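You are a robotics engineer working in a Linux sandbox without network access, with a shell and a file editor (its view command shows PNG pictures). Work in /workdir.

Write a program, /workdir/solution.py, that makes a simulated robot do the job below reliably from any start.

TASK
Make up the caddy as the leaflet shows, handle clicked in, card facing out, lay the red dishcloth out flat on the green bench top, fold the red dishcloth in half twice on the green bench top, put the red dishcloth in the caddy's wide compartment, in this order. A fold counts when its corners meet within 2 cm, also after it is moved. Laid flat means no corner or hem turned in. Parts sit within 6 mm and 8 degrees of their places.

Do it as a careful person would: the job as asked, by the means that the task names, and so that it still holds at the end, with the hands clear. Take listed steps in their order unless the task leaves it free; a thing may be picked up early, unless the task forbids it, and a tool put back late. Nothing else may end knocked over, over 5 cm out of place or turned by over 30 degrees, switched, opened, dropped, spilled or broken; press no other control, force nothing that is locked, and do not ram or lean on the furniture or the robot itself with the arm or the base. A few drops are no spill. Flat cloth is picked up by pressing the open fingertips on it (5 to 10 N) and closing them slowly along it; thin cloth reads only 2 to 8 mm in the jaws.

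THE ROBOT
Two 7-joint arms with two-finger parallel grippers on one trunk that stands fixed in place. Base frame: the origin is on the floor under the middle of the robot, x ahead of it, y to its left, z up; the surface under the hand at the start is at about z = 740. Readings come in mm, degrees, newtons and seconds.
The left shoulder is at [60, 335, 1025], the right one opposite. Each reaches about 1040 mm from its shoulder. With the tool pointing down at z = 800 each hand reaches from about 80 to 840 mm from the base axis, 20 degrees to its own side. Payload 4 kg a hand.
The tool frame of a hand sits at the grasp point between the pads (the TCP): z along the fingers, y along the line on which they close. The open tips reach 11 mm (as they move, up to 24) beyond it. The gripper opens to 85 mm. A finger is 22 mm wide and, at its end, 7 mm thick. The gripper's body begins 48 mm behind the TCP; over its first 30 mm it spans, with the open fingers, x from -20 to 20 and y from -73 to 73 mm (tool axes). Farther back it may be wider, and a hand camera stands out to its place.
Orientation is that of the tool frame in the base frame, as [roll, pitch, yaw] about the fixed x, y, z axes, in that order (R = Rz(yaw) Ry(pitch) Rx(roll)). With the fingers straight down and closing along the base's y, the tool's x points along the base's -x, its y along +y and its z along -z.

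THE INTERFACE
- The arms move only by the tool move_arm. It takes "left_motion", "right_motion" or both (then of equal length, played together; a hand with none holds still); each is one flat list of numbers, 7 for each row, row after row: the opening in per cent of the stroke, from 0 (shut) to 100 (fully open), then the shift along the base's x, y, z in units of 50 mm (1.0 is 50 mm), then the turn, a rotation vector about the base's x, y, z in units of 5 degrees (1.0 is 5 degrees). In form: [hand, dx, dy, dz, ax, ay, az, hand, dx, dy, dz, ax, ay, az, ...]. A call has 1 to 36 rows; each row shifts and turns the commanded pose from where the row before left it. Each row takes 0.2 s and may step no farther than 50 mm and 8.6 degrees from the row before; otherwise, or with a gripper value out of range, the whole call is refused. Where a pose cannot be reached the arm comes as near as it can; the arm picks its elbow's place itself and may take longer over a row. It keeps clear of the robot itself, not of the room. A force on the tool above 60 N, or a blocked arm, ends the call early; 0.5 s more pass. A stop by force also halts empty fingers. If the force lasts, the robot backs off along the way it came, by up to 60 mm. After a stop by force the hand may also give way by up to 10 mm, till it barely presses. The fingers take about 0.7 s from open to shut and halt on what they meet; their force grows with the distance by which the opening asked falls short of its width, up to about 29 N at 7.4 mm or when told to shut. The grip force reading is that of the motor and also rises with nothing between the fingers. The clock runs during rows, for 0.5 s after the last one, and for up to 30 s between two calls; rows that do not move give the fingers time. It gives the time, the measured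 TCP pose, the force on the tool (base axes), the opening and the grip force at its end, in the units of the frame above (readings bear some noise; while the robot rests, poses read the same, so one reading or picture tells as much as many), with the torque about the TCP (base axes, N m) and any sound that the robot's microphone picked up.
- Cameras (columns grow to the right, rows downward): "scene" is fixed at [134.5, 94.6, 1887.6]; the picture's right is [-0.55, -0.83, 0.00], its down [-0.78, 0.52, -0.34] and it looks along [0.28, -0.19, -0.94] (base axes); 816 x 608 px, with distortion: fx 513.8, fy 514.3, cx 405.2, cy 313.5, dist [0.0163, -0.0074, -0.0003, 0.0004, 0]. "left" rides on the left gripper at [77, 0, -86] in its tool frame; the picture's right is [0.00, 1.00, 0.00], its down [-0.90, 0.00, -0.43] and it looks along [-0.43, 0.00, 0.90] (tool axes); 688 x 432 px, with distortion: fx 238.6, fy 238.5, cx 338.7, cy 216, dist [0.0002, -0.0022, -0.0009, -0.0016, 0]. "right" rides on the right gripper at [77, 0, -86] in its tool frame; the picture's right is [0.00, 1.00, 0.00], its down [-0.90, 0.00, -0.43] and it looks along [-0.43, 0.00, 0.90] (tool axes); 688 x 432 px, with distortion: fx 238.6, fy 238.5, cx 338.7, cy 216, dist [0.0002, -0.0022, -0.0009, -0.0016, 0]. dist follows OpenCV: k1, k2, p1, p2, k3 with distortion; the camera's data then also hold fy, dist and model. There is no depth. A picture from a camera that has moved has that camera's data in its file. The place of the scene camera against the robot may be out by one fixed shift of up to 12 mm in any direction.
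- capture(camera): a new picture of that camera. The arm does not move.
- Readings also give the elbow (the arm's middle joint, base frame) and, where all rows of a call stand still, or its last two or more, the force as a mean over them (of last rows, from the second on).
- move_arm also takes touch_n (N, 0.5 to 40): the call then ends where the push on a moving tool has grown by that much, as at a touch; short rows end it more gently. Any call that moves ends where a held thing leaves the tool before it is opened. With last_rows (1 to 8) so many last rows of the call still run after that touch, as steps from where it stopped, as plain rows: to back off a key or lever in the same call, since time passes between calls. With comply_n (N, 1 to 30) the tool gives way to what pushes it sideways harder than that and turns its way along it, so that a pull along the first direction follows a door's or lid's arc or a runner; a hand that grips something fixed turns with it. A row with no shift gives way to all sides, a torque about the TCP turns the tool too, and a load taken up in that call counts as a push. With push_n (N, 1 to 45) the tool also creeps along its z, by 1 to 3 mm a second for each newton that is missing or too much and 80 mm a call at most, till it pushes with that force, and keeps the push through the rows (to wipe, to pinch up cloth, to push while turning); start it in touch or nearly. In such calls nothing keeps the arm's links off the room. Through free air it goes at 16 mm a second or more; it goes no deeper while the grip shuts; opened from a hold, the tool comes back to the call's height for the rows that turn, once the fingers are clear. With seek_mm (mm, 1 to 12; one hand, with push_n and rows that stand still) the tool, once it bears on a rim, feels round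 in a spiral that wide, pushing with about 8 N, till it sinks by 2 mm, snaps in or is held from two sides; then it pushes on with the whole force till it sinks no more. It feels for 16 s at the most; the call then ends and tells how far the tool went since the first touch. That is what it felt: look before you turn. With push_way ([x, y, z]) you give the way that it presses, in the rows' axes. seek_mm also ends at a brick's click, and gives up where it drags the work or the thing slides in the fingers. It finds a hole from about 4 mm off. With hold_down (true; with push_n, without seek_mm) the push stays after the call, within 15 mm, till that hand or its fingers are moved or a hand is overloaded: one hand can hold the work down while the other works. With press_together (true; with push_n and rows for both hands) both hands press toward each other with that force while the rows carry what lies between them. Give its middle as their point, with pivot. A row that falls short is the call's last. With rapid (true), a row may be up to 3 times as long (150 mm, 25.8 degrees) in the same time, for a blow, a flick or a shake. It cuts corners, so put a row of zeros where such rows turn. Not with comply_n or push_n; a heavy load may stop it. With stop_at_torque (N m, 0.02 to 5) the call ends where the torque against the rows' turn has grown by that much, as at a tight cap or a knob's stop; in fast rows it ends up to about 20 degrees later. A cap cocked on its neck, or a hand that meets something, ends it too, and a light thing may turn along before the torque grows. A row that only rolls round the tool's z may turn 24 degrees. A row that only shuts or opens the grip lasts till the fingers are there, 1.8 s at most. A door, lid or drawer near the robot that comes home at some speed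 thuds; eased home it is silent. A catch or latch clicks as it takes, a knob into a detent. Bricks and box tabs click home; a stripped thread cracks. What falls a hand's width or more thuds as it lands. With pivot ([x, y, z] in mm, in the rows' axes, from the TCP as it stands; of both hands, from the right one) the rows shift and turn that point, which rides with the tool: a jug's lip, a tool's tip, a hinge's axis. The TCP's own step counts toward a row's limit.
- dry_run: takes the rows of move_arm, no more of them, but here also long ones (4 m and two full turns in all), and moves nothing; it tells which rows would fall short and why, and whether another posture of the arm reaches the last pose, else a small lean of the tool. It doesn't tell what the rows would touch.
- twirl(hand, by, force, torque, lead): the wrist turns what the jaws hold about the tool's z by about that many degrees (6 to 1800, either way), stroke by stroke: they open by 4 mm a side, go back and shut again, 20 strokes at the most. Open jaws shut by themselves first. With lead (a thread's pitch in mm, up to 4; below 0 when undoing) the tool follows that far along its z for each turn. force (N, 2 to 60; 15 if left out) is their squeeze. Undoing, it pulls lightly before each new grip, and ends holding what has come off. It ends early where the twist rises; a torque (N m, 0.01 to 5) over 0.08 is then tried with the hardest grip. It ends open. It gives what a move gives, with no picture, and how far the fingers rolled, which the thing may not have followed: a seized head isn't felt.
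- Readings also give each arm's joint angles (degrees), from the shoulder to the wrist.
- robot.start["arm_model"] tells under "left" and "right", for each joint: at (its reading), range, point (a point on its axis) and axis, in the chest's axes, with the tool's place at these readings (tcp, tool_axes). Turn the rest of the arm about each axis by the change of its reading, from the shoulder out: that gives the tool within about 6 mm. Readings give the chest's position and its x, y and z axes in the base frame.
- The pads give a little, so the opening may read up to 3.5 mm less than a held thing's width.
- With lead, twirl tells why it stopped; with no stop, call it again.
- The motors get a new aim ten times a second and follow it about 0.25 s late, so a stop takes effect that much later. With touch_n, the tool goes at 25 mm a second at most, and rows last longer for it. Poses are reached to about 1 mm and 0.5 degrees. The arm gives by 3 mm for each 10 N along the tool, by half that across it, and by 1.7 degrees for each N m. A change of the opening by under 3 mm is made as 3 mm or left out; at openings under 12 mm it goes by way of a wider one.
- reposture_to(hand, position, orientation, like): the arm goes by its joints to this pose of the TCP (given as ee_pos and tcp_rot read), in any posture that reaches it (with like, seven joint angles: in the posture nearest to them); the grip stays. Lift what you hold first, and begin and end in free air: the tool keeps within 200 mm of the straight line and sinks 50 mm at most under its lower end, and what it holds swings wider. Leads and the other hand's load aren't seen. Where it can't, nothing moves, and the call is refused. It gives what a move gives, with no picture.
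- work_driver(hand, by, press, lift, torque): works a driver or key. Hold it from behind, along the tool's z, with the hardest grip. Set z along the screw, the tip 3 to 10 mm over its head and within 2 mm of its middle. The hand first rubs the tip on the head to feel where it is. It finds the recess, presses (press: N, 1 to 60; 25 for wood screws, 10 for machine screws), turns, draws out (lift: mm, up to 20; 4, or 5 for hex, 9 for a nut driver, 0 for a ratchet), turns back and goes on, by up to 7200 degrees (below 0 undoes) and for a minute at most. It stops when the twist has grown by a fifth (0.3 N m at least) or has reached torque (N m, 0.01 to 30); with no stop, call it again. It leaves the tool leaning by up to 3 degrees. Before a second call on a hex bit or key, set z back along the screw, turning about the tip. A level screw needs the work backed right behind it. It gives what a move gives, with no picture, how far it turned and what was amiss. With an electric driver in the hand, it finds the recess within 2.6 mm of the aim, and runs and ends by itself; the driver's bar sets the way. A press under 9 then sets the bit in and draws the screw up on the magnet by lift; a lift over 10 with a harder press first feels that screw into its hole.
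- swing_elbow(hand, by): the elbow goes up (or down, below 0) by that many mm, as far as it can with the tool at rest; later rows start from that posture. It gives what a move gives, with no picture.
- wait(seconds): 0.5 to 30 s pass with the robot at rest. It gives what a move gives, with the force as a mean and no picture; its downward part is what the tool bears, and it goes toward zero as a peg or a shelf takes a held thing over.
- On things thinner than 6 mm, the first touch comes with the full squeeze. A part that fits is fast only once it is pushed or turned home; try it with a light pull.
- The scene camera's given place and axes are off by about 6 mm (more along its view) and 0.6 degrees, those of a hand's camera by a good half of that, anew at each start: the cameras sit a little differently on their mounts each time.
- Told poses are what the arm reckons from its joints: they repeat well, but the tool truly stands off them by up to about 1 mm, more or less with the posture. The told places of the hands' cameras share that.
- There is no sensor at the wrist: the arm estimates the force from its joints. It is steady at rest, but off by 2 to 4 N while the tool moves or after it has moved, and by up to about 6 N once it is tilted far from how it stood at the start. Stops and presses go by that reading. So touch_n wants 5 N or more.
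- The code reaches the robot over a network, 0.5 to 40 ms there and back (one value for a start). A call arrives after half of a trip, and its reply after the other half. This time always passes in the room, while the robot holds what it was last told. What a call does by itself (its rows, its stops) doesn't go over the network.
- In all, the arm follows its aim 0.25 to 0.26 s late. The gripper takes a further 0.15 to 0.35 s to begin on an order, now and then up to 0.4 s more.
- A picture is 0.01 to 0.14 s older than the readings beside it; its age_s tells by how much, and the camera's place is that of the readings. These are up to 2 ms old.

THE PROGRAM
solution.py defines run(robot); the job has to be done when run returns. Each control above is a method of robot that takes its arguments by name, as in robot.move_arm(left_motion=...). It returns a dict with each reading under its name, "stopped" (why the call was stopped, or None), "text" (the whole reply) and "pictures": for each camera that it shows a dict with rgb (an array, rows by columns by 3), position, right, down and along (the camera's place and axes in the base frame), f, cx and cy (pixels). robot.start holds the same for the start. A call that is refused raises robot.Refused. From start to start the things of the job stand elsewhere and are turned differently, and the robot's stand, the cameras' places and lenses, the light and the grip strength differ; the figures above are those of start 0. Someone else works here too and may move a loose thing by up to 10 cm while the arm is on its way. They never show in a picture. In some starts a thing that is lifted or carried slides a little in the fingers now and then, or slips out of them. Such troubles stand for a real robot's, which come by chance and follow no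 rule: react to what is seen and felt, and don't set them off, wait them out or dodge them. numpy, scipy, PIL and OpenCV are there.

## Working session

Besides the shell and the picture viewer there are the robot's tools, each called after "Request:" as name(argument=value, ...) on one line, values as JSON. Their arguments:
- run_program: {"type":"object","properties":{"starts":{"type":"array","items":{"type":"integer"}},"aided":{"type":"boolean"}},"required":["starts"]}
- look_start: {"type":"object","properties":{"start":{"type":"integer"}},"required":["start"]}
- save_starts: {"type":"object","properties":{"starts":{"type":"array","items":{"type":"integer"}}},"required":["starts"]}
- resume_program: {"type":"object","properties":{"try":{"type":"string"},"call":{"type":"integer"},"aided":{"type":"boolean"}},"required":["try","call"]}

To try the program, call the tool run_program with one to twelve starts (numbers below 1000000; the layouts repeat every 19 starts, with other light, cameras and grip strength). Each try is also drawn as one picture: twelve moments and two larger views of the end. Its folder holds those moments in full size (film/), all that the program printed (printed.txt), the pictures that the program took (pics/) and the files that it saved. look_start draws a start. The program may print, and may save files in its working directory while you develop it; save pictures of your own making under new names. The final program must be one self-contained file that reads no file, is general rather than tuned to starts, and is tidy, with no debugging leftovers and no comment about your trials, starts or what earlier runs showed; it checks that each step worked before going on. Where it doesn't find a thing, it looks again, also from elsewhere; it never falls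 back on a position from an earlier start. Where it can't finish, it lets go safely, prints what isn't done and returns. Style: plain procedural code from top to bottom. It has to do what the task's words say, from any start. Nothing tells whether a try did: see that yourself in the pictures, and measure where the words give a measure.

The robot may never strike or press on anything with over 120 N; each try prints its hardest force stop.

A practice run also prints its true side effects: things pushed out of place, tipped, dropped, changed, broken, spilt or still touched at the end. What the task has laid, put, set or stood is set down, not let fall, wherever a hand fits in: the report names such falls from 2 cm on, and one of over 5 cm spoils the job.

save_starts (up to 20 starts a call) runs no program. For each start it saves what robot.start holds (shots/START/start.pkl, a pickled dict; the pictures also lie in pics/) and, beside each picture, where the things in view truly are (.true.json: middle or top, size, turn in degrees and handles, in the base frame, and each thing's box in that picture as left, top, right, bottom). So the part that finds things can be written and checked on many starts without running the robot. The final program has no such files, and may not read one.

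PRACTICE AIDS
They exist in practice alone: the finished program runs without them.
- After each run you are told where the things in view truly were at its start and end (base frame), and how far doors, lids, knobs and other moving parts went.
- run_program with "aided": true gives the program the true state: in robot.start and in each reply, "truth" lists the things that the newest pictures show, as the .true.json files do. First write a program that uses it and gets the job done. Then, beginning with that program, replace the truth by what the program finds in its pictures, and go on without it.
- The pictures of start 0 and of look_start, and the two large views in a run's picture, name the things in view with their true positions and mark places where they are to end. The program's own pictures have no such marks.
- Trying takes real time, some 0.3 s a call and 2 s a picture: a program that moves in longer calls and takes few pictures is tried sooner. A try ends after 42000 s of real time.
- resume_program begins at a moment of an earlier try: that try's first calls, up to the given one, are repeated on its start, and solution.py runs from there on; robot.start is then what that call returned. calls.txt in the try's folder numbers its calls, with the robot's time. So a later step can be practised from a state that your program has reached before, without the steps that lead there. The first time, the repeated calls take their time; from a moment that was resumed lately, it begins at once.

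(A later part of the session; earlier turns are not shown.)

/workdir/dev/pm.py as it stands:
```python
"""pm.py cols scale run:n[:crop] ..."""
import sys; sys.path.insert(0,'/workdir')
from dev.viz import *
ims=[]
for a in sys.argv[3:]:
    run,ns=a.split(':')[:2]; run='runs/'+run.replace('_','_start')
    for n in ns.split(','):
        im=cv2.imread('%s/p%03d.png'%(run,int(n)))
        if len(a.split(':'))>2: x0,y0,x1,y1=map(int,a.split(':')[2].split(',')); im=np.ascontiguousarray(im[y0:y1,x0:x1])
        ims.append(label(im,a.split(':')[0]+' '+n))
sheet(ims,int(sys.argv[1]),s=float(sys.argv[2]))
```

View /workdir/pics/a.png

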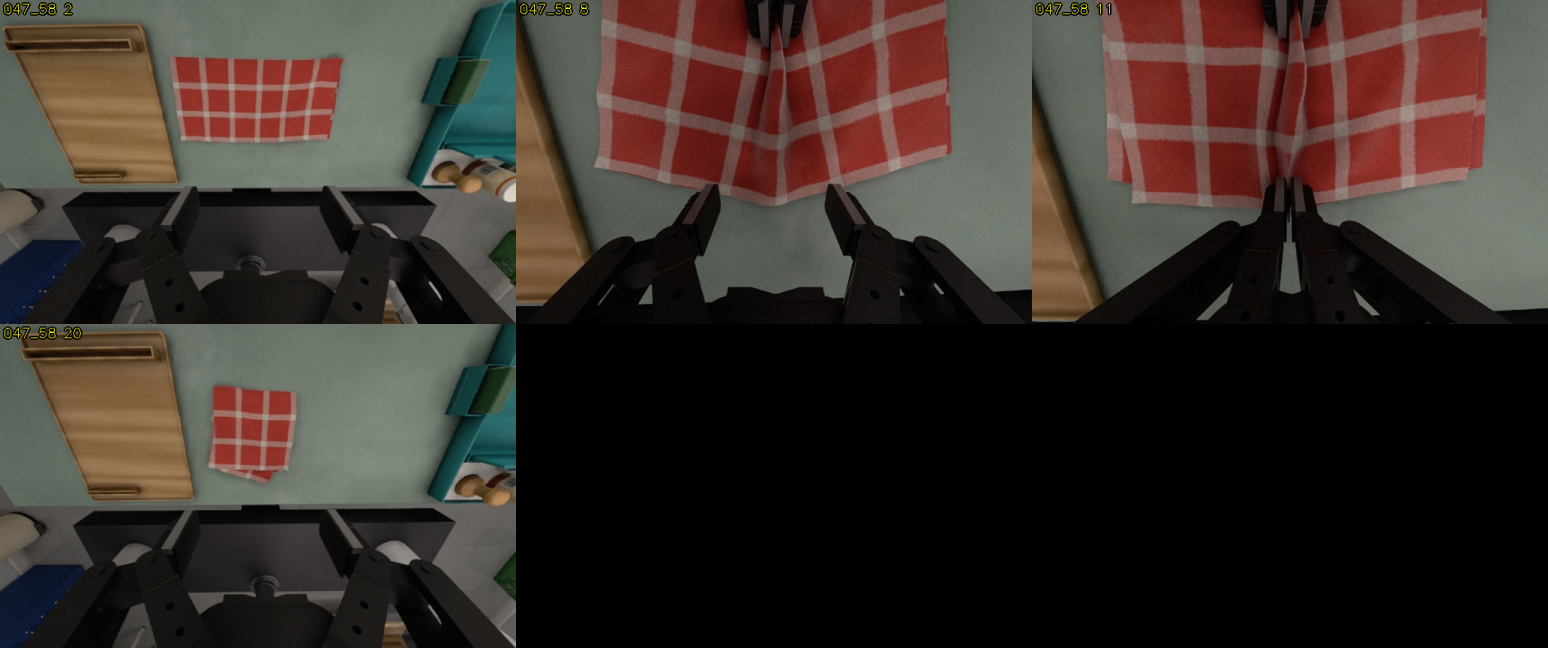

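```bash
cd /workdir; cat src/g_cloth.py
```

```text
# ---------------------------------------------------------------- handling the cloth

def view_cloth(hand="left", z=1045.0):
    """The cloth as a hand sees it from above; looks again where it is not wholly in the picture."""
    set_opening(hand, 85)
    rest(other(hand))
    for rise in (0, 20, 70, 70):
        cloth = see_cloth(look(hand, [*state["cloth"], BENCH_Z], z + rise, 180), state["cloth"])
        SHOW(cloth)  #D
        state["cloth"] = state["middle"] if cloth is None else (cloth["outline"].min(0) + cloth["outline"].max(0)) / 2
        if cloth is not None and (cloth["whole"] or rise == 70):
            return cloth
    raise Trouble("the dishcloth is not to be seen")


def slide_fingers(hands, opening, drift=None, **options):
    """Opens or shuts the fingers slowly; the hands drift by a level step or sway in their places."""
    count = max(1, int(abs(state["opening"][hands[0]] - opening) / 4))
    plan = {}
    for hand in hands:
        sway = 0.75 * tool_axes(here(hand))[:2, 1]
        steps = [sway * (-1) ** i * (1 + (i > 0)) if drift is None else np.asarray(drift) / count for i in range(count)]
        plan[hand] = [row(hand, here(hand), shifted(here(hand), step), w)
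                      for step, w in zip(steps, np.linspace(state["opening"][hand], opening, count + 1)[1:])]
        plan[hand] += [row(hand, here(hand), here(hand), opening)] * 2
        set_opening(hand, opening)
        state["holds"].pop(hand, None)
    while plan[hands[0]]:
        stopped = play(plan, **options)["stopped"] or ""
        done = int(stopped.split()[3]) if stopped.startswith("stopped in row") and "left the tool" in stopped else count + 2
        plan = {hand: rows[done:] for hand, rows in plan.items()}


def touch_pose(hand, place, yaw, lean=(0.0, 0.0)):
    """The pose that sets both fingertips on a place; far off or close by, the tool leans across its closing line."""
    p = pose(place, BENCH_Z + TIP, yaw, lean)
    way = heading(yaw) * np.sign(heading(yaw) @ (p[:2] - SHOULDER[hand][:2]))
    for _ in range(22):
        p[4:] += way * (1 if stretch_of(hand, p) > 705 else -1 if cramped(hand, p) else 0)
    return shifted(p, -18 * tool_axes(p)[:2, 2])


def is_clear(place, along):
    """Whether open fingers that close along a way at a place stand clear of the caddy and the tray."""
    reach = 14 + 30 * abs(along[1])
    return state["caddy"][1] + 135 + reach < place[1] < state["tray edge"] - reach


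def approach(spots):
    """Paths that bring hands to just over their poses, from their own sides, and an idle hand out of the way."""
    paths = {}
    for hand in HANDS:
        up = within_reach(hand, at_height(here(hand), max(here(hand)[2], 930)))
        if hand in spots:
            p = spots[hand]
            aside = shifted(at_height(p, 950), 110 * SIDE_OF[hand] * LEFTWARD)
            paths[hand] = [up, within_reach(hand, aside), within_reach(hand, at_height(p, 870)), shifted(p, dz=24)]
        elif hand not in state["holds"]:
            paths[hand] = [up] + [rest_pose(hand)] * 3
    return paths


def press_on(spots, opening, press):
    """Sets the open fingertips down on the cloth and presses."""
    move_both({h: [shifted(p, dz=4 - (opening - 42) / 4.5)] for h, p in spots.items()}, speed=25, touch_n=10)
    play({h: [row(h, here(h), here(h))] * 3 for h in spots}, push_n=press)


def come_over(spots, opening):
    for hand in spots:
        set_opening(hand, opening)
    if any(cramped(h, p) for h, p in spots.items()) or not can_follow(approach(spots)):
        raise Setback("the arms do not reach that part of the dishcloth")
    move_both(approach(spots))


def pinch(spots, opening=42.0, press=7.0, drift=None, ridge_z=None):
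    """Closes the fingertips along the cloth, or at a height on a ridge in it, and lifts a little; a hand that misses tries again."""
    come_over(spots, opening)
    for extra in (0, 1, 2):
        if extra:
            grip(list(spots), opening + 6 * extra)
        if ridge_z and not extra:
            move_both({h: [at_height(p, ridge_z)] for h, p in spots.items()}, speed=50)
            slide_fingers(list(spots), 0)
        else:
            press_on(spots, opening + 6 * extra, press + extra)
            slide_fingers(list(spots), 0, drift, push_n=press + extra)
        print("pinch", [(h, here(h), width(h)) for h in spots]); TC()  #D
        move_both({h: [shifted(here(h), dz=22)] for h in spots}, speed=60)
        print("   lifted", [width(h) for h in spots])  #D
        state["holds"].update({h: 0.5 for h in spots if width(h) > 1.6})
        spots = {h: p for h, p in spots.items() if h not in state["holds"]}
        if not spots:
            return
    raise Slipped("the fingers get no hold of the dishcloth")


def raise_ridge(spots):
    """Pushes both layers of doubled cloth up into a ridge that runs through two spots; gives the height to take it at."""
    hand = max(HANDS, key=lambda h: spots[h][0])
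    middle = np.mean([p[:2] + 18 * tool_axes(p)[:2, 2] for p in spots.values()], 0)
    spot = {hand: touch_pose(hand, middle, spots[hand][3])}
    come_over(spot, 66)
    press_on(spot, 66, 6)
    slide_fingers([hand], 22, push_n=6)
    z = here(hand)[2] + 7
    move(hand, shifted(here(hand), dz=60), speed=100)
    print("ridge", z); take(hand); TC()  #D
    return z


def release(hands, opening=32.0):
    """Opens the fingers just over the bench so that the pinched lip falls forward, and draws them out from under it."""
    opening_paths, leaving_paths = {}, {}
    for hand in hands:
        set_opening(hand, opening)
        state["holds"].pop(hand, None)
        slope = max(0, -tool_axes(here(hand))[0, 2])
        opening_paths[hand] = [shifted(here(hand), d * AHEAD, d - 2 + 2 * d * slope) for d in (2, 4, 6)]
        clear = shifted(opening_paths[hand][-1], (5 + 45 * slope) * AHEAD, 50 * (1 - slope))
        leaving_paths[hand] = [within_reach(hand, clear), within_reach(hand, pose(clear, 930, clear[3], clear[4:] * [0, 1]))]
    move_both(opening_paths, speed=18)
    move_both(leaving_paths, speed=150)


def spread(way):
    """Undoes both pinches on the bench: the rear fingers hold the cloth while the front ones draw the ridge flat."""
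    play({h: [row(h, here(h), here(h))] * 7 for h in HANDS}, push_n=8)
    slide_fingers(HANDS, 50, 25 * way, push_n=9)
    move_both({h: [shifted(here(h), 18 * way)] for h in HANDS}, speed=30, push_n=6)
    move_both({h: [shifted(here(h), dz=100)] for h in HANDS}, speed=150)


def put_cloth_down():
    """Lowers whatever the hands still hold of the cloth onto the free part of the bench, and lets go."""
    holding = [hand for hand in HANDS if hand in state["holds"]]
    state["holds"].clear()
    for hand in HANDS:
        if hand not in holding:
            set_opening(hand, 60)
            withdraw(hand)
    if holding:
        middle = np.mean([here(hand)[:2] for hand in holding], 0)
        shift = state["middle"] + [50, 0] - middle
        over = {h: at_height(shifted(here(h), shift), max(here(h)[2], 900)) for h in holding}
        with suppress(Setback):
            move_both({h: [within_reach(h, p), within_reach(h, at_height(p, 790))] for h, p in over.items()})
            release(holding, 50)
        state["cloth"] = state["middle"]
    for hand in holding:
        set_opening(hand, 60)
        withdraw(hand)


# ---------------------------------------------------------------- carrying the cloth in both hands

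def toe_in(span, yaws):
    """How far the fingers of two hands lean together when close; most where a camera lies between them."""
    return 0 if span >= 180 else 5 if span >= 150 or yaws["left"] - yaws["right"] > 90 else max(11, (148 - span) / 3.5)


def abreast(middle, span, z, yaws, lean=0.0, line=LEFTWARD):
    """Poses of both hands a span apart along a line, with their fingers leaning ahead."""
    return {hand: within_reach(hand, pose(middle + side * span / 2 * line, z, yaws[hand],
                                          lean * AHEAD - side * toe_in(span, yaws) * line))
            for hand, side in SIDE_OF.items()}


def as_paths(stations):
    return {hand: [station[hand] for station in stations] for hand in HANDS}


def hand_span():
    return np.linalg.norm((here("left") - here("right"))[:2])


def lane():
    """How far to the left the cloth is laid down."""
    return np.clip(0, state["middle"][1] - 70, state["middle"][1] + 70)


def lifting(holds, yaws, top):
    """The stations on which two hands lift the cloth and turn to stand abreast over the middle of the lane."""
    middle, line = (holds["left"] + holds["right"])[:2] / 2, (holds["left"] - holds["right"])[:2]
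    return [abreast(middle + share * ([state["middle"][0], lane()] - middle), np.linalg.norm(line), 860 + share * (top - 860),
                    {hand: holds[hand][3] + share * (yaws[hand] - holds[hand][3]) for hand in HANDS},
                    line=heading(angle_of(line) + share * wrap(90 - angle_of(line))))
            for share in np.linspace(0, 1, 4)]


def laying(path, span, yaws):
    """The stations along a path, each of whose points is a way behind the front edge, y, a height and a lean."""
    return [abreast(np.array([state["front"] + x, y]), span, z, yaws, lean) for x, y, z, lean in path]


def drawing_in(length, y, end):
    """The path on which doubled cloth is drawn in over the bench's front edge, so that no hem lands on its tip.

    The fingers point back along the cloth, since a bend at their tips would shift the layers against each other.
    """
    return [(-32, y, 795 + length, 0), (-30, y, 722 + length, -8), (32, y, 688 + length, -36), (145, y, 779, -45), (end, y, 772, -45)]


def spreading_out(way, top, end=272):
    """The path on which cloth is laid down by its hem; going ahead, it is drawn in over the bench's front edge."""
    if way[0] > 0:
        path = (-32, top, 0), (-32, 955, 0), (70, 872, 5), (200, 810, 15), (end - 10, 803, 20), (end, 790, 20), (end, 767, 0)
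    else:
        path = (355, 1008, 0), (295, 975, 0), (98, 805, -20), (88, 790, -20), (88, 767, 0)
    return [(x, lane(), z, lean) for x, z, lean in path]


def plan_carry(places, turns, path, lean=0.0):
    """The poses at which to pinch two places and the yaws at which to lay them down along a path, if the arms can."""
    line = places["left"] - places["right"]
    span = np.linalg.norm(line)
    for left_yaw, right_yaw in ((270, 90), (270, 270), (90, 90), (90, 270))[:3 + (span > 225)]:
        yaws, spots = {"left": left_yaw, "right": right_yaw}, {}
        for hand, side in SIDE_OF.items():
            wanted, easy = yaws[hand] + turns[hand], easy_yaw(hand, places[hand])
            yaw = np.clip(wanted, easy - 158, easy + 158)
            toe = side * toe_in(span, yaws) * unit(line)
            p = touch_pose(hand, places[hand], yaw, lean * left_of(-unit(line)) - toe)
            if abs(yaw - wanted) < 15 and not cramped(hand, p):
                spots[hand] = p
        if len(spots) == 2:
            coming, going = approach(spots), as_paths(lifting(spots, yaws, path[0][2]) + laying(path, span, yaws))
            if can_follow({hand: coming[hand] + going[hand] for hand in HANDS}):
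                return spots, yaws
    return None


def plan_across(right, left, insets, path, lean=0.0):
    """The plan for carrying the cloth by a line across it, pinched so far in from the line's ends."""
    along = unit(left - right)
    places = {"right": right + insets[0] * along, "left": left - insets[1] * along}
    return plan_carry(places, dict.fromkeys(HANDS, wrap(angle_of(along) - 90)), path, lean)


def carry(yaws, path, longest=0.0):
    """Lets the cloth hang from both hands, draws it taut up to a longest span, and lays it down along a path."""
    top = path[0][2]
    move_both(as_paths(lifting({hand: here(hand) for hand in HANDS}, yaws, top)), speed=180)
    span = longest or hand_span() - 2
    if longest > hand_span() + 12:
        taut = abreast(np.array([state["middle"][0], lane()]), longest, top, yaws)
        if move_both(as_paths([taut]), speed=25, touch_n=7)["stopped"]:
            span = hand_span() - 8
        print("stretch", longest, hand_span(), force("left"), force("right"))  #D
    stations = laying(path, span, yaws)
    move_both(as_paths(stations[:1]), speed=180)
    print("hangs", [(here(h), width(h)) for h in HANDS]); TC()  #D
    move_both(as_paths(stations[1:]), speed=140)
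    print("laid", [(here(h), width(h)) for h in HANDS]); TC()  #D


# ---------------------------------------------------------------- laying the cloth out

def lay_by_hem(cloth, last_way):
    """Takes the best hem, other than the one held last, near both its ends and lays the cloth out; gives the way."""
    choices = [(hem["worth"] + 25 * way[0] - 10 * (hem["into"] @ way) + 60 * min(0, hem["into"] @ last_way), hem, way)
               for hem in hems_of(cloth) for way in (AHEAD, -AHEAD)
               if hem["into"] @ way < 0.45 and all(is_clear(p["place"], p["into"]) for p in hem["pinches"])]
    for worth, hem, way in sorted(choices, key=lambda choice: -choice[0]):
        print("hem", [(p["place"], p["corner"]) for p in hem["pinches"]], "len %d worth %d" % (hem["length"], worth), way)  #D
        pinches = dict(zip(HANDS, hem["pinches"][::-int(way[0])]))
        path = spreading_out(way, 1020 if hem["length"] > SIDE - 45 else 1080)
        plan = plan_carry({hand: pinches[hand]["place"] for hand in HANDS},
                          {hand: wrap(angle_of(pinches[hand]["into"]) - angle_of(-way)) for hand in HANDS}, path)
        if plan:
            pinch(plan[0])
            carry(plan[1], path, hem["length"] + 2)
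            spread(way)
            return way
    return None


def trail(cloth, place, along, opening):
    """Lets the cloth hang by a place and draws it to one side, so that its lowest corner trails; gives the hand."""
    hand = "left" if place[1] > 0 else "right"
    way = SIDE_OF[hand] * LEFTWARD
    turn = angle_of(-way) - angle_of(tip_of(cloth, place - cloth["middle"])["inward"])
    start, end = state["middle"] - 160 * way, state["middle"] + 215 * way
    yaw, last = min(((y, y + turn + k) for y in angle_of(along) + 90 + np.arange(-540, 541, 180) for k in (-360, 0, 360)),
                    key=lambda yaws: abs(yaws[1] - yaws[0]) + abs(yaws[1] - 180 - 90 * SIDE_OF[hand]) / 2 + 100 * sum(
                        twist_of(hand, pose(xy, 0, y)) for xy, y in ((place, yaws[0]), (start, yaws[1]), (end, yaws[1]))))
    print("trail", hand, place, yaw, last)  #D
    pinch({hand: touch_pose(hand, place, yaw)}, opening)
    travel(hand, shifted(here(hand), dz=200), pose(start, 1165, last))
    TC()  #D
    travel(hand, pose(state["middle"] + 80 * way, 960, last), pose(end, 860, last), speed=180)
    return hand


def open_out(cloth, place, along, opening=42.0):
    """Trails the cloth from one hand, takes it near its tail with the other, and lays it down stretched between them.

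    Where the tail is too short for that, the cloth is left lying with its tail drawn out.
    """
    hand = trail(cloth, place, along, opening)
    free, way = other(hand), SIDE_OF[hand] * LEFTWARD
    set_opening(free, 85)
    tail = state["middle"] - 60 * way
    cloth = see_cloth(look(free, [*tail, BENCH_Z], 970, 180), tail)
    SHOW(cloth)  #D
    if cloth is None:
        raise Slipped("the dishcloth is not where it was drawn to")
    held = here(hand)[:3] + TIP * tool_axes(here(hand))[:, 2]
    beside = [c for c in cloth["corners"] if 235 < np.linalg.norm(held - [*c["tip"], BENCH_Z]) < SIDE and free_hem(cloth, c)[0] > 60]
    if beside:
        place, along = place_by_corner(cloth, beside[0])
    else:
        place, along = place_by_tail(cloth, tip_of(cloth, -way)["tip"])
    if np.linalg.norm(place - held[:2]) < 170 or not is_clear(place, along):
        print("no trail")  #D
        travel(hand, at_height(shifted(here(hand), -20 * way), 790))
        return release([hand], 50)
    print("second", len(beside), place, along, np.linalg.norm(held - [*place, BENCH_Z]))  #D
    pinch({free: touch_pose(free, place, nearest_yaw(free, place, angle_of(along) + 90, near=180 + 90 * SIDE_OF[free]))})
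    turn = wrap(90 - angle_of(here("left") - here("right")))
    yaws = {h: np.clip(here(h)[3] + turn, 180 - 55 * side - 150, 180 - 55 * side + 150) for h, side in SIDE_OF.items()}
    carry(yaws, spreading_out(AHEAD, 1100, 295), min(np.linalg.norm(held - [*place, BENCH_Z]) + 10, 320))
    release(HANDS, 50)


def turn_over(cloth):
    """Lays the cloth on its other face, with a deep flap on top that falls open when it is next lifted."""
    middle, way, size = rectangle_of(cloth, AHEAD)
    line = middle - (size[0] / 2 - 95) * way
    ticks = section(cloth, line, left_of(way))[0]
    path = drawing_in(170, lane(), 260)
    plan = plan_across(line + ticks[0] * left_of(way), line + ticks[-1] * left_of(way), (16, 16), path)
    if plan:
        print("turn over")  #D
        pinch(plan[0])
        carry(plan[1], path)
        release(HANDS)


def clear_places(cloth):
    """The places by the cloth's corners that a hand is free to pinch, or else one on the side towards the free bench."""
    places = [place_by_corner(cloth, corner) for corner in cloth["corners"] + [tip_of(cloth)]]
    return [p for p in places if is_clear(*p)] or [place_by_corner(cloth, tip_of(cloth, state["middle"] - cloth["middle"]))]


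def lay_out_flat():
    """Works on the cloth until it is seen to lie flat; gives that view. A narrow pinch takes one layer of several."""
    way, best, stale = np.zeros(2), 0.0, 0
    for _ in range(ROUNDS):
        cloth = view_cloth()
        if lies_flat(cloth):
            return cloth
        share = cloth["area"] / SIDE ** 2
        best, stale = (share, 0) if share > best + 0.03 else (best, stale + 1)
        try:
            if is_pack(cloth) and stale % 3 < 2 and is_clear(*place_on_top(cloth)):
                print("unfold")  #D
                way = AHEAD
                open_out(cloth, *place_on_top(cloth), opening=34)
            elif stale > 2 and share > 0.85:
                way, best = AHEAD, 0.0
                turn_over(cloth)
            else:
                way = None if stale > 2 else lay_by_hem(cloth, way)
                if way is None:
                    way, best = AHEAD, 0.0 if stale > 2 else best
                    places = clear_places(cloth)
                    open_out(cloth, *places[stale % len(places)])
            state["cloth"] = np.array([state["middle"][0] + 10, lane()])
        except Setback as setback:
            print("SETBACK", setback)  #D
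            way = np.zeros(2)
            put_cloth_down()
    raise Trouble("the dishcloth does not come to lie flat")


# ---------------------------------------------------------------- folding and stowing

def check_folded(cloth, breadth, leeway):
    """Makes sure that the cloth is a rectangle of half its length and this breadth, with no layer jutting out."""
    size = rectangle_of(cloth, AHEAD)[2]
    print("FOLDED", size, "%.2f" % (cloth["area"] / (SIDE / 2 * breadth)), "jut %.1f" % jut_of(cloth)); TC()  #D
    if max(jut_of(cloth), size[0] - SIDE / 2 - 3, size[1] - breadth - 7) > leeway or cloth["area"] < 0.43 * SIDE * breadth:
        raise Setback("the dishcloth's corners do not meet")
    return cloth


def fold(plan, path, doubled):
    """Picks the cloth up by its middle line and lays it down in half, with the fold ahead; gives the view of it."""
    if not plan:
        raise Setback("the arms do not reach the dishcloth's middle line")
    pinch(plan[0], ridge_z=raise_ridge(plan[0]) if doubled else None)
    take("right")  #D
    carry(plan[1], path)
    release(HANDS)
    state["cloth"] = np.array([state["front"] + path[-1][0] - 60, path[-1][1]])
    return view_cloth(z=1000)


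def fold_first(cloth):
    path = drawing_in(117, lane(), max(195, 480 - state["front"]))
    plan = plan_across(*fold_line(cloth, AHEAD), (16, 16), path)
    return check_folded(fold(plan, path, doubled=False), SIDE, 18)


def fold_second(cloth, leeway):
    path = drawing_in(105, 25, max(180, 440 - state["front"]))
    plan = plan_across(*fold_line(cloth, -LEFTWARD), (21, 19), path)
    return check_folded(fold(plan, path, doubled=True), SIDE / 2, leeway)


def stow(cloth):
    """Draws the caddy up to the folded cloth, takes the cloth by its fold and draws it in over the caddy's rim.

    The near fingers stay on the flat of the cloth while the far ones push all its layers up against them.
    """
    rest("left")
    bring_caddy(np.array([state["front"] + 165, cloth["outline"][:, 1].min() - 200, -180]), BY_POCKET, state["caddy"][:2])
    cloth = check_folded(view_cloth(z=1000), SIDE / 2, 22)
    middle, way, _ = rectangle_of(cloth, AHEAD)
    lip = middle + (section(cloth, middle, way)[0][-1] - 20) * way
    ticks = section(cloth, lip - 20 * way, left_of(way))[0]
    x, y = on(state["caddy"], (155, 0)) - [state["front"], 0]
    path = [(x - 35, lane(), 925, 0), (x - 35, y, 925, 0), (x - 35, y, 868, 0), (x + 15, y, 832, 0), (x + 65, y, 787, 0), (x + 132, y, 778, 0)]
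    plan = plan_across(lip + ticks[0] * left_of(way), lip + ticks[-1] * left_of(way), (20, 20), path, -5)
    if not plan:
        raise Setback("the arms do not reach the dishcloth's fold")
    pinch(plan[0], opening=72, press=6, drift=-35 * way)
    carry(plan[1], path)
    release(HANDS)
    state["cloth"] = on(state["caddy"], (60, 0))
    cloth = check_folded(view_cloth("right", 980), SIDE / 2, 18)
    if np.abs(cloth["outline"] - on(state["caddy"], (50, 0))).max() > 112:
        raise Setback("the dishcloth does not lie within the wide compartment")


def clear_caddy():
    """Takes the cloth out of the caddy, if it lies there, and stands the caddy aside."""
    cloth = view_cloth("right")
    middle = on(state["caddy"], (60, 0))
    places = np.argwhere(cv2.erode(cloth["mask"], disc(25)))[:, ::-1] + cloth["origin"]
    distances = np.linalg.norm(places - middle, axis=1)
    if np.any(distances < 55):
        pinch({"right": shifted(touch_pose("right", places[distances.argmin()], 180), dz=10)}, 36)
        travel("right", at_height(here("right"), 1170))
        put_cloth_down()
    park_caddy()


def fold_and_stow_cloth():
    """Lays the cloth out, folds it twice and stows it; where a step goes wrong, begins anew with laying it out."""
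    stowing = False
    for attempt in range(ATTEMPTS):
        try:
            if stowing:
                clear_caddy()
            stowing = False
            state["step"] = 1
            cloth = lay_out_flat()
            print("FLAT"); TC()  #D
            state["step"] = 2
            cloth = fold_second(fold_first(cloth), 12.5 + 1.5 * attempt)
            state["step"], stowing = 3, True
            return stow(cloth)
        except Setback as setback:
            print("SETBACK", setback)  #D
            put_cloth_down()
    raise Trouble("the dishcloth does not stay folded")


# ---------------------------------------------------------------- the job

def let_go_safely():
    """Sets down whatever is held and takes the hands clear, as far as the arms allow."""
    try:
        if state["step"] == 0 and "left" in state["holds"]:
            set_back(*state["taken"])
        put_cloth_down()
    except (Trouble, state["robot"].Refused):
        grip(HANDS, 85)


def run(robot):
    state.clear()
    state.update(robot=robot, step=0, holds={}, mount={hand: np.zeros(6) for hand in HANDS},
                 opening={hand: 85.0 for hand in HANDS})
    note(robot.start)
    try:
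        make_up_caddy()
        fold_and_stow_cloth()
        print("Done: the caddy is made up and the folded dishcloth lies in its wide compartment.")
    except (Trouble, robot.Refused) as trouble:
        let_go_safely()
        print(f"Stopped, as {trouble}. Not done: {'; '.join(STEPS[state['step']:])}.")
```

```bash
cd /workdir; cat dev/e36.py; echo ------; cat dev/e37.py; echo -----; cat dev/st.py | cut -c1-600; echo ----; cat dev/lr.sh
```

```text
def dev_main(robot):
    restore(robot)
    cloth = view_cloth(z=1000); TC()
    a, b = fold_line(cloth, -LEFTWARD)
    print("line", a, b, OC())
    a = a + SHIFT * LEFTWARD
    path = drawing_in(102, 25, max(180, 440 - state["front"]))
    plan = plan_across(a, b, (27, 14), path)
    pinch(plan[0], opening=OPEN, press=6)
    take("right")
    carry(plan[1], path)
    release(HANDS); TC()
    state["cloth"] = np.array([state["front"] + path[-1][0] - 60, path[-1][1]])
    check_folded(view_cloth(z=1000), SIDE / 2, 30)
OPEN, SHIFT = 64, -1.5
------
def dev_main(robot):
    restore(robot)
    cloth = view_cloth(z=1000); TC()
    a, b = fold_line(cloth, -LEFTWARD)
    turn = wrap(angle_of(b - a), 180)
    hand = "left"
    pinch({hand: touch_pose(hand, b + INSET * unit(a - b) + SHIFT * LEFTWARD, 180 + turn)}, OPEN, 6)
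    take("left")
    travel(hand, at_height(here(hand), 920), speed=120); TC()
    path = drawing_in(105, 25 + 72 - INSET, max(180, 440 - state["front"]))
    st = [within_reach(hand, pose((state["front"] + x, y), z, 270, lean * AHEAD)) for x, y, z, lean in path]
    travel(hand, pose(here(hand), 920, 270)); TC()
    move(hand, st[0], speed=180); TC()
    move(hand, *st[1:], speed=140); TC(); print(width(hand))
    release([hand]); TC()
    state["cloth"] = np.array([state["front"] + path[-1][0] - 60, path[-1][1]])
    check_folded(view_cloth(z=1000), SIDE / 2, 30)
OPEN, INSET, SHIFT = 70, 38, 2.0
-----

def restore(robot):
    dev_init(robot); state.update({'front': np.int64(227), 'middle': np.array([407. , -84.2]), 'tray edge': np.float64(156.39902838692166), 'caddy': np.array([ 393.9, -459.9,   -0.5]), 'mount': {'left': np.array([-2. ,  2.8, -3.8, -0.2, -0.1,  0. ]), 'right': np.array([-1.1,  3.4,  3.6, -0.1, -0.2,  0.1])}, 'tray': np.array([433.3, 267.5,   0.3]), 'right end': np.int64(-635)}); state["cloth"] = np.array([402.0, -14.0])
def OC(): return np.array(T("red dishcloth")["own_corners"])
----
#!/bin/bash
# newest run: log and its last pictures
r=$(ls -d runs/* | tail -1); date; echo $r; grep -v juts $r/log.txt | cut -c1-190
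python dev/pm.py 3 0.8 $(basename $r | sed 's/start//'):$(ls $r/p[0-9]*.png | sed 's/.*p0*\([0-9]*\).png/\1/' | tail -${1:-6} | paste -sd,)
```

```bash
cd /workdir; cat src/a_head.py src/b_motion.py
```

```text
from contextlib import suppress

import cv2
import numpy as np
from scipy.ndimage import gaussian_filter
from scipy.optimize import least_squares
from scipy.spatial.transform import Rotation

HANDS = ("left", "right")
SHOULDER = {"left": np.array([60.0, 335.0, 1025.0]), "right": np.array([60.0, -335.0, 1025.0])}
SIDE_OF = {"left": 1, "right": -1}
EASY_JOINTS = [0, 22, 0, 86, 0, 72, 0]
CAMERA_IN_TOOL = np.array([77.0, 0.0, -86.0])
SIGHT_IN_TOOL = np.array([-0.15, 0.0, 1.0])
FINGER_ROW = 245
BENCH_Z = 740.0
TRAY_Z = 746.0
CADDY_Z = 744.0
CLEAR_Z = 885.0
AHEAD, LEFTWARD = np.eye(2)
TIP = 24.0
SIDE = 290.0
STRIPE = 11.0
CHECK = SIDE / 6 - STRIPE
ROUNDS = 20
ATTEMPTS = 5
STEPS = ("making up the caddy", "laying the dishcloth out flat", "folding it twice", "putting it in the caddy")

COLOURS = {"teal": (-1.15, 0.5, 0.5), "white": (0, 0, 1), "pale": (-0.6, 0, 1.3), "wood": (1, 0, -1.5), "green": (-0.8, 1, -0.2)}
HOLE_X = -6.3
HOLES = {"brush": (64, 23.2), "tub": (0, 25.4), "bottle": (-64, 22.4)}

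# The parts in the leaflet's order: place on the tray (from the insert), place in the caddy (foot above its floor),
# fingertips on the part, turn and lean of the tool against the part, width in the jaws, depth of the seat.
PARTS = {
    "insert": dict(tray=(0, 0, 0), home=(-110, 0, 0), tips=(29, 0, 33), turn=180, lean=15, width=50, depth=36),
    "handle": dict(tray=(65, 0, 0), home=(-58.4, 0, 0), tips=(0, 0, 104), turn=270, lean=0, width=6, depth=36),
    "brush": dict(tray=(-100, -72, -90), home=(HOLE_X, 64, 0), tips=(0, 0, 60), turn=180, lean=0, width=31, depth=30),
    "tub": dict(tray=(-100, 0, -90), home=(HOLE_X, 0, 0), tips=(0, 0, 72), turn=180, lean=0, width=47, depth=30),
    "bottle": dict(tray=(-100, 72, -90), home=(HOLE_X, -64, 0), tips=(0, 0, 109), turn=180, lean=0, width=24, depth=30),
    "card": dict(tray=(-168, 50, -90), home=(50, -108.3, 8), tips=(0, 0, 40), turn=180, lean=0, width=1, depth=28),
    "pad": dict(tray=(-168, -62, -90), home=(50, 120, 8), tips=(0, 0, 36), turn=270, lean=0, width=62, depth=24),
}
# How each thing is looked at: the point aimed at, the tool's turn against the thing, and the tool's height.
VIEWS = {"caddy": ((0, 15), 270, 995), "insert": ((-60, 0), 180, 960), "handle": ((55, 0), 180, 960),
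         "brush": ((-40, 0), 180, 930), "tub": ((-35, 0), 180, 930), "bottle": ((-30, 0), 180, 940),
         "card": ((0, 70), 180, 930), "pad": ((0, 0), 270, 900), "fallen pad": ((0, 0), 270, 900)}
# Where the caddy is held to slide it, empty and made up: the point, the tool's height, the width in the jaws.
BY_CHANNEL = ((-58.4, 0), 780, 15)
BY_POCKET = ((50, 121), 768, 72)

state = {}


class Trouble(Exception):
    """A step that cannot be completed."""


class Setback(Trouble):
    """A step that went wrong and may be begun anew."""


class Slipped(Setback):
    """A held thing has left the fingers."""


# ---------------------------------------------------------------- geometry

def unit(v):
    v = np.asarray(v, float)
    return v / max(np.linalg.norm(v), 1e-9)


def heading(angle):
    return np.array([np.cos(np.radians(angle)), np.sin(np.radians(angle))])


def left_of(way):
    return np.array([-way[1], way[0]])


def angle_of(v):
    return float(np.degrees(np.arctan2(v[1], v[0])))


def wrap(angle, period=360.0):
    return (angle + period / 2) % period - period / 2


def turn_matrix(vector):
    return Rotation.from_rotvec(vector, degrees=True).as_matrix()


def pose(xy, z, yaw, lean=(0.0, 0.0)):
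    """A tool pose: place, yaw, and the lean of the fingers towards x and y in degrees."""
    return np.array([xy[0], xy[1], z, yaw, lean[0], lean[1]], float)


def tool_axes(p):
    return turn_matrix([p[5], -p[4], 0]) @ turn_matrix([0, 0, p[3]]) @ np.diag([-1.0, 1.0, -1.0])


def shifted(p, dxy=(0.0, 0.0), dz=0.0):
    return p + np.array([dxy[0], dxy[1], dz, 0, 0, 0])


def at_height(p, z):
    return shifted(p, dz=z - p[2])


# ---------------------------------------------------------------- arms

def other(hand):
    return "right" if hand == "left" else "left"


def note(reply):
    """Keeps a reply's readings and follows each tool's yaw without wrapping it."""
    state["reply"] = reply
    state["clicked"] = state.get("clicked") or "snap" in reply["text"] or "click" in reply["text"]
    for hand in HANDS:
        axes = Rotation.from_euler("xyz", reply[hand + "_tcp_rot"], degrees=True).as_matrix()
        lean = unit(axes[:2, 2]) * np.degrees(np.arccos(np.clip(-axes[2, 2], -1, 1)))
        upright = turn_matrix([-lean[1], lean[0], 0]) @ axes
        place = np.array(reply[hand + "_ee_pos"], float)
        expected = easy_yaw(hand, place) - SIDE_OF[hand] * reply[hand + "_joint angles"][6]
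        yaw = expected + wrap(angle_of(-upright[:2, 0]) - expected)
        state[hand] = pose(place, place[2], yaw, lean)
    return reply


def here(hand):
    return state[hand].copy()


def width(hand):
    return state["reply"][hand + "_width"]


def force(hand):
    return np.array(state["reply"][hand + "_wrist_force"], float)


def row(hand, start, end, opening=None):
    turn = Rotation.from_matrix(tool_axes(end) @ tool_axes(start).T).as_rotvec(degrees=True)
    opening = state["opening"][hand] if opening is None else opening
    return [min(100.0, opening / 0.85), *((end - start)[:3] / 50), *(turn / 5)]


def play(rows, **options):
    """Plays rows for one or both hands, up to the first stop."""
    count = len(next(iter(rows.values())))
    calls = -(-count // 36)
    for part in np.array_split(np.arange(count), calls):
        motion = {hand + "_motion": [float(v) for i in part for v in rows[hand][i]] for hand in rows}
        reply = note(state["robot"].move_arm(**motion, **options))
        if reply["stopped"]:
            break
    return reply


def steps_along(paths, stride, turn):
    """The hands' poses, in step, through equally long lists of poses, at most so many mm and degrees apart."""
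    steps = {hand: [here(hand)] for hand in paths}
    for leg in zip(*paths.values()):
        ways = [end - steps[hand][-1] for hand, end in zip(paths, leg)]
        count = max(max(np.linalg.norm(w[:3]) / stride, np.linalg.norm(w[3:]) / turn) for w in ways)
        for hand, end in zip(paths, leg):
            steps[hand] += list(np.linspace(steps[hand][-1], end, max(1, int(np.ceil(count))) + 1)[1:])
    return steps


def can_follow(paths):
    """Whether the arms could go through these poses, by a dry run."""
    steps = steps_along(paths, 400, 60)
    motion = {h + "_motion": [float(v) for a, b in zip(s, s[1:]) for v in row(h, a, b)] for h, s in steps.items()}
    text = state["robot"].dry_run(**motion)["text"]
    if "every row is in reach" not in text: print("dry", text[:300])  #D
    return "every row is in reach" in text


def move_both(paths, speed=220.0, turn=40.0, **options):
    """Moves the hands through equally long lists of poses, in step, at mm/s and degrees/s."""
    while True:
        steps = steps_along(paths, speed / 5, turn / 5)
        reply = play({h: [row(h, a, b) for a, b in zip(s, s[1:])] for h, s in steps.items()}, **options)
        interrupted = "left the tool" in (reply["stopped"] or "")
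        if interrupted:
            note(state["robot"].wait(seconds=0.7))
        check_holds()
        if not interrupted:
            break
        done = int(np.argmin(sum(np.linalg.norm(np.array(s[1:]) - here(h), axis=1) for h, s in steps.items())))
        paths = {h: s[min(done + 2, len(s) - 1):] for h, s in steps.items()}
    if not options:
        for hand in paths:
            if np.linalg.norm((here(hand) - steps[hand][-1])[:3]) > 12:
                raise Setback(f"the {hand} arm did not get where it was sent")
    return reply


def check_holds():
    """Raises Slipped if a hand that should hold something has shut on nothing."""
    for hand, least in list(state["holds"].items()):
        if width(hand) < least:
            del state["holds"][hand]
            raise Slipped(f"the {hand} hand lost its hold")


def move(hand, *poses, **options):
    return move_both({hand: poses}, **options)


def set_opening(hand, opening):
    """The opening that the hand's next rows ask for."""
    state["opening"][hand] = opening


def grip(hands, opening, step=85.0, **options):
    """Brings the fingers to an opening, by at least the step in each row."""
    hands = [hands] if isinstance(hands, str) else hands
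    count = max(1, int(min(abs(state["opening"][h] - opening) for h in hands) / step))
    plan = {}
    for hand in hands:
        openings = np.linspace(state["opening"][hand], opening, count + 1)[1:]
        plan[hand] = [row(hand, here(hand), here(hand), w) for w in openings]
        set_opening(hand, opening)
        state["holds"].pop(hand, None)
    return play(plan, **options)


def easy_yaw(hand, xy):
    """The yaw at which the last joint is in the middle of its range."""
    return angle_of(np.asarray(xy[:2]) - SHOULDER[hand][:2]) + 180


def twist_of(hand, p):
    """By how much a pose turns the last joint beyond its comfortable range."""
    return max(0, abs(p[3] - easy_yaw(hand, p)) - 158)


def nearest_yaw(hand, xy, yaw, period=180.0, near=None):
    """Of the yaws that differ by the period, the comfortable one nearest to the present one."""
    near = here(hand)[3] if near is None else near
    return min((yaw + period * k for k in range(-8, 9)), key=lambda y: abs(y - near) + 100 * twist_of(hand, pose(xy, 0, y)))


def wrist_of(hand, p):
    """The way from shoulder to wrist; the arm is straight when it is 735 mm long."""
    return p[:3] - 310 * tool_axes(p)[:, 2] - SHOULDER[hand]


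def stretch_of(hand, p):
    return np.linalg.norm(wrist_of(hand, p))


def cramped(hand, p):
    """Whether a pose folds the elbow shut, stands the upper arm upright or brings the tool in line with the forearm."""
    wrist, tool = wrist_of(hand, p), tool_axes(p)[:, 2]
    length = np.clip(np.linalg.norm(wrist), 200, 730)
    rise = np.arctan2(wrist[2], np.linalg.norm(wrist[:2]))
    upper_arm = np.degrees(rise + np.arccos((length ** 2 + 78645) / (842 * length)))
    forearm = np.degrees(rise - np.arccos((length ** 2 - 78645) / (628 * length)))
    return length < 255 or upper_arm > 85 or forearm - angle_of([tool[:2] @ unit(wrist[:2]), tool[2]]) < 11


def within_reach(hand, p):
    """The pose, leaned so that the arm is neither stretched straight nor cramped."""
    away = unit(p[:2] - SHOULDER[hand][:2])
    p = p.copy()
    for _ in range(45):
        if stretch_of(hand, p) > 690:
            p[4:] += away
        elif cramped(hand, p):
            p[4] -= 1
        else:
            break
    return p


def travel(hand, *poses, speed=240.0):
    """Moves a hand through free air, leaning it on the way wherever the arm needs that."""
    path = [here(hand), *poses]
    steps = []
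    for start, end in zip(path, path[1:]):
        count = int(max(np.linalg.norm((end - start)[:3]) / (speed / 5 - 4), np.linalg.norm((end - start)[3:]) / 8)) + 1
        steps += [within_reach(hand, p) for p in np.linspace(start, end, count + 1)[1:]]
    move(hand, *steps, speed=speed, turn=42)


def go_to(hand, p, z=930.0):
    """Goes up to a height at least, across, and down to a pose."""
    z = max(z, p[2], here(hand)[2])
    travel(hand, at_height(here(hand), z), at_height(p, z), p)


def rest_pose(hand):
    place = SHOULDER[hand][:2] + [360, 200 * SIDE_OF[hand]]
    return pose(place, 1000, easy_yaw(hand, place))


def rest(hand):
    """Takes a hand out to its own side, unless it is there."""
    if np.linalg.norm((here(hand) - rest_pose(hand))[:3]) > 20:
        go_to(hand, rest_pose(hand))


def withdraw(hand):
    """Takes an empty hand up and aside from wherever it has stopped, and on to an easy posture."""
    aside = shifted(here(hand), 90 * SIDE_OF[hand] * LEFTWARD)
    with suppress(Setback):
        travel(hand, shifted(here(hand), dz=60), at_height(aside, max(aside[2], 950)))
    with suppress(state["robot"].Refused):
        ready_arm(hand)


def ready_arm(hand):
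    """Brings an arm to an easy posture, with the elbow up and the last joint centred."""
    p = pose(SHOULDER[hand][:2] + [450, 0], 1020, 180)
    turn = Rotation.from_matrix(tool_axes(p)).as_euler("xyz", degrees=True)
    note(state["robot"].reposture_to(hand=hand, position=p[:3].tolist(), orientation=turn.tolist(), like=EASY_JOINTS))
```

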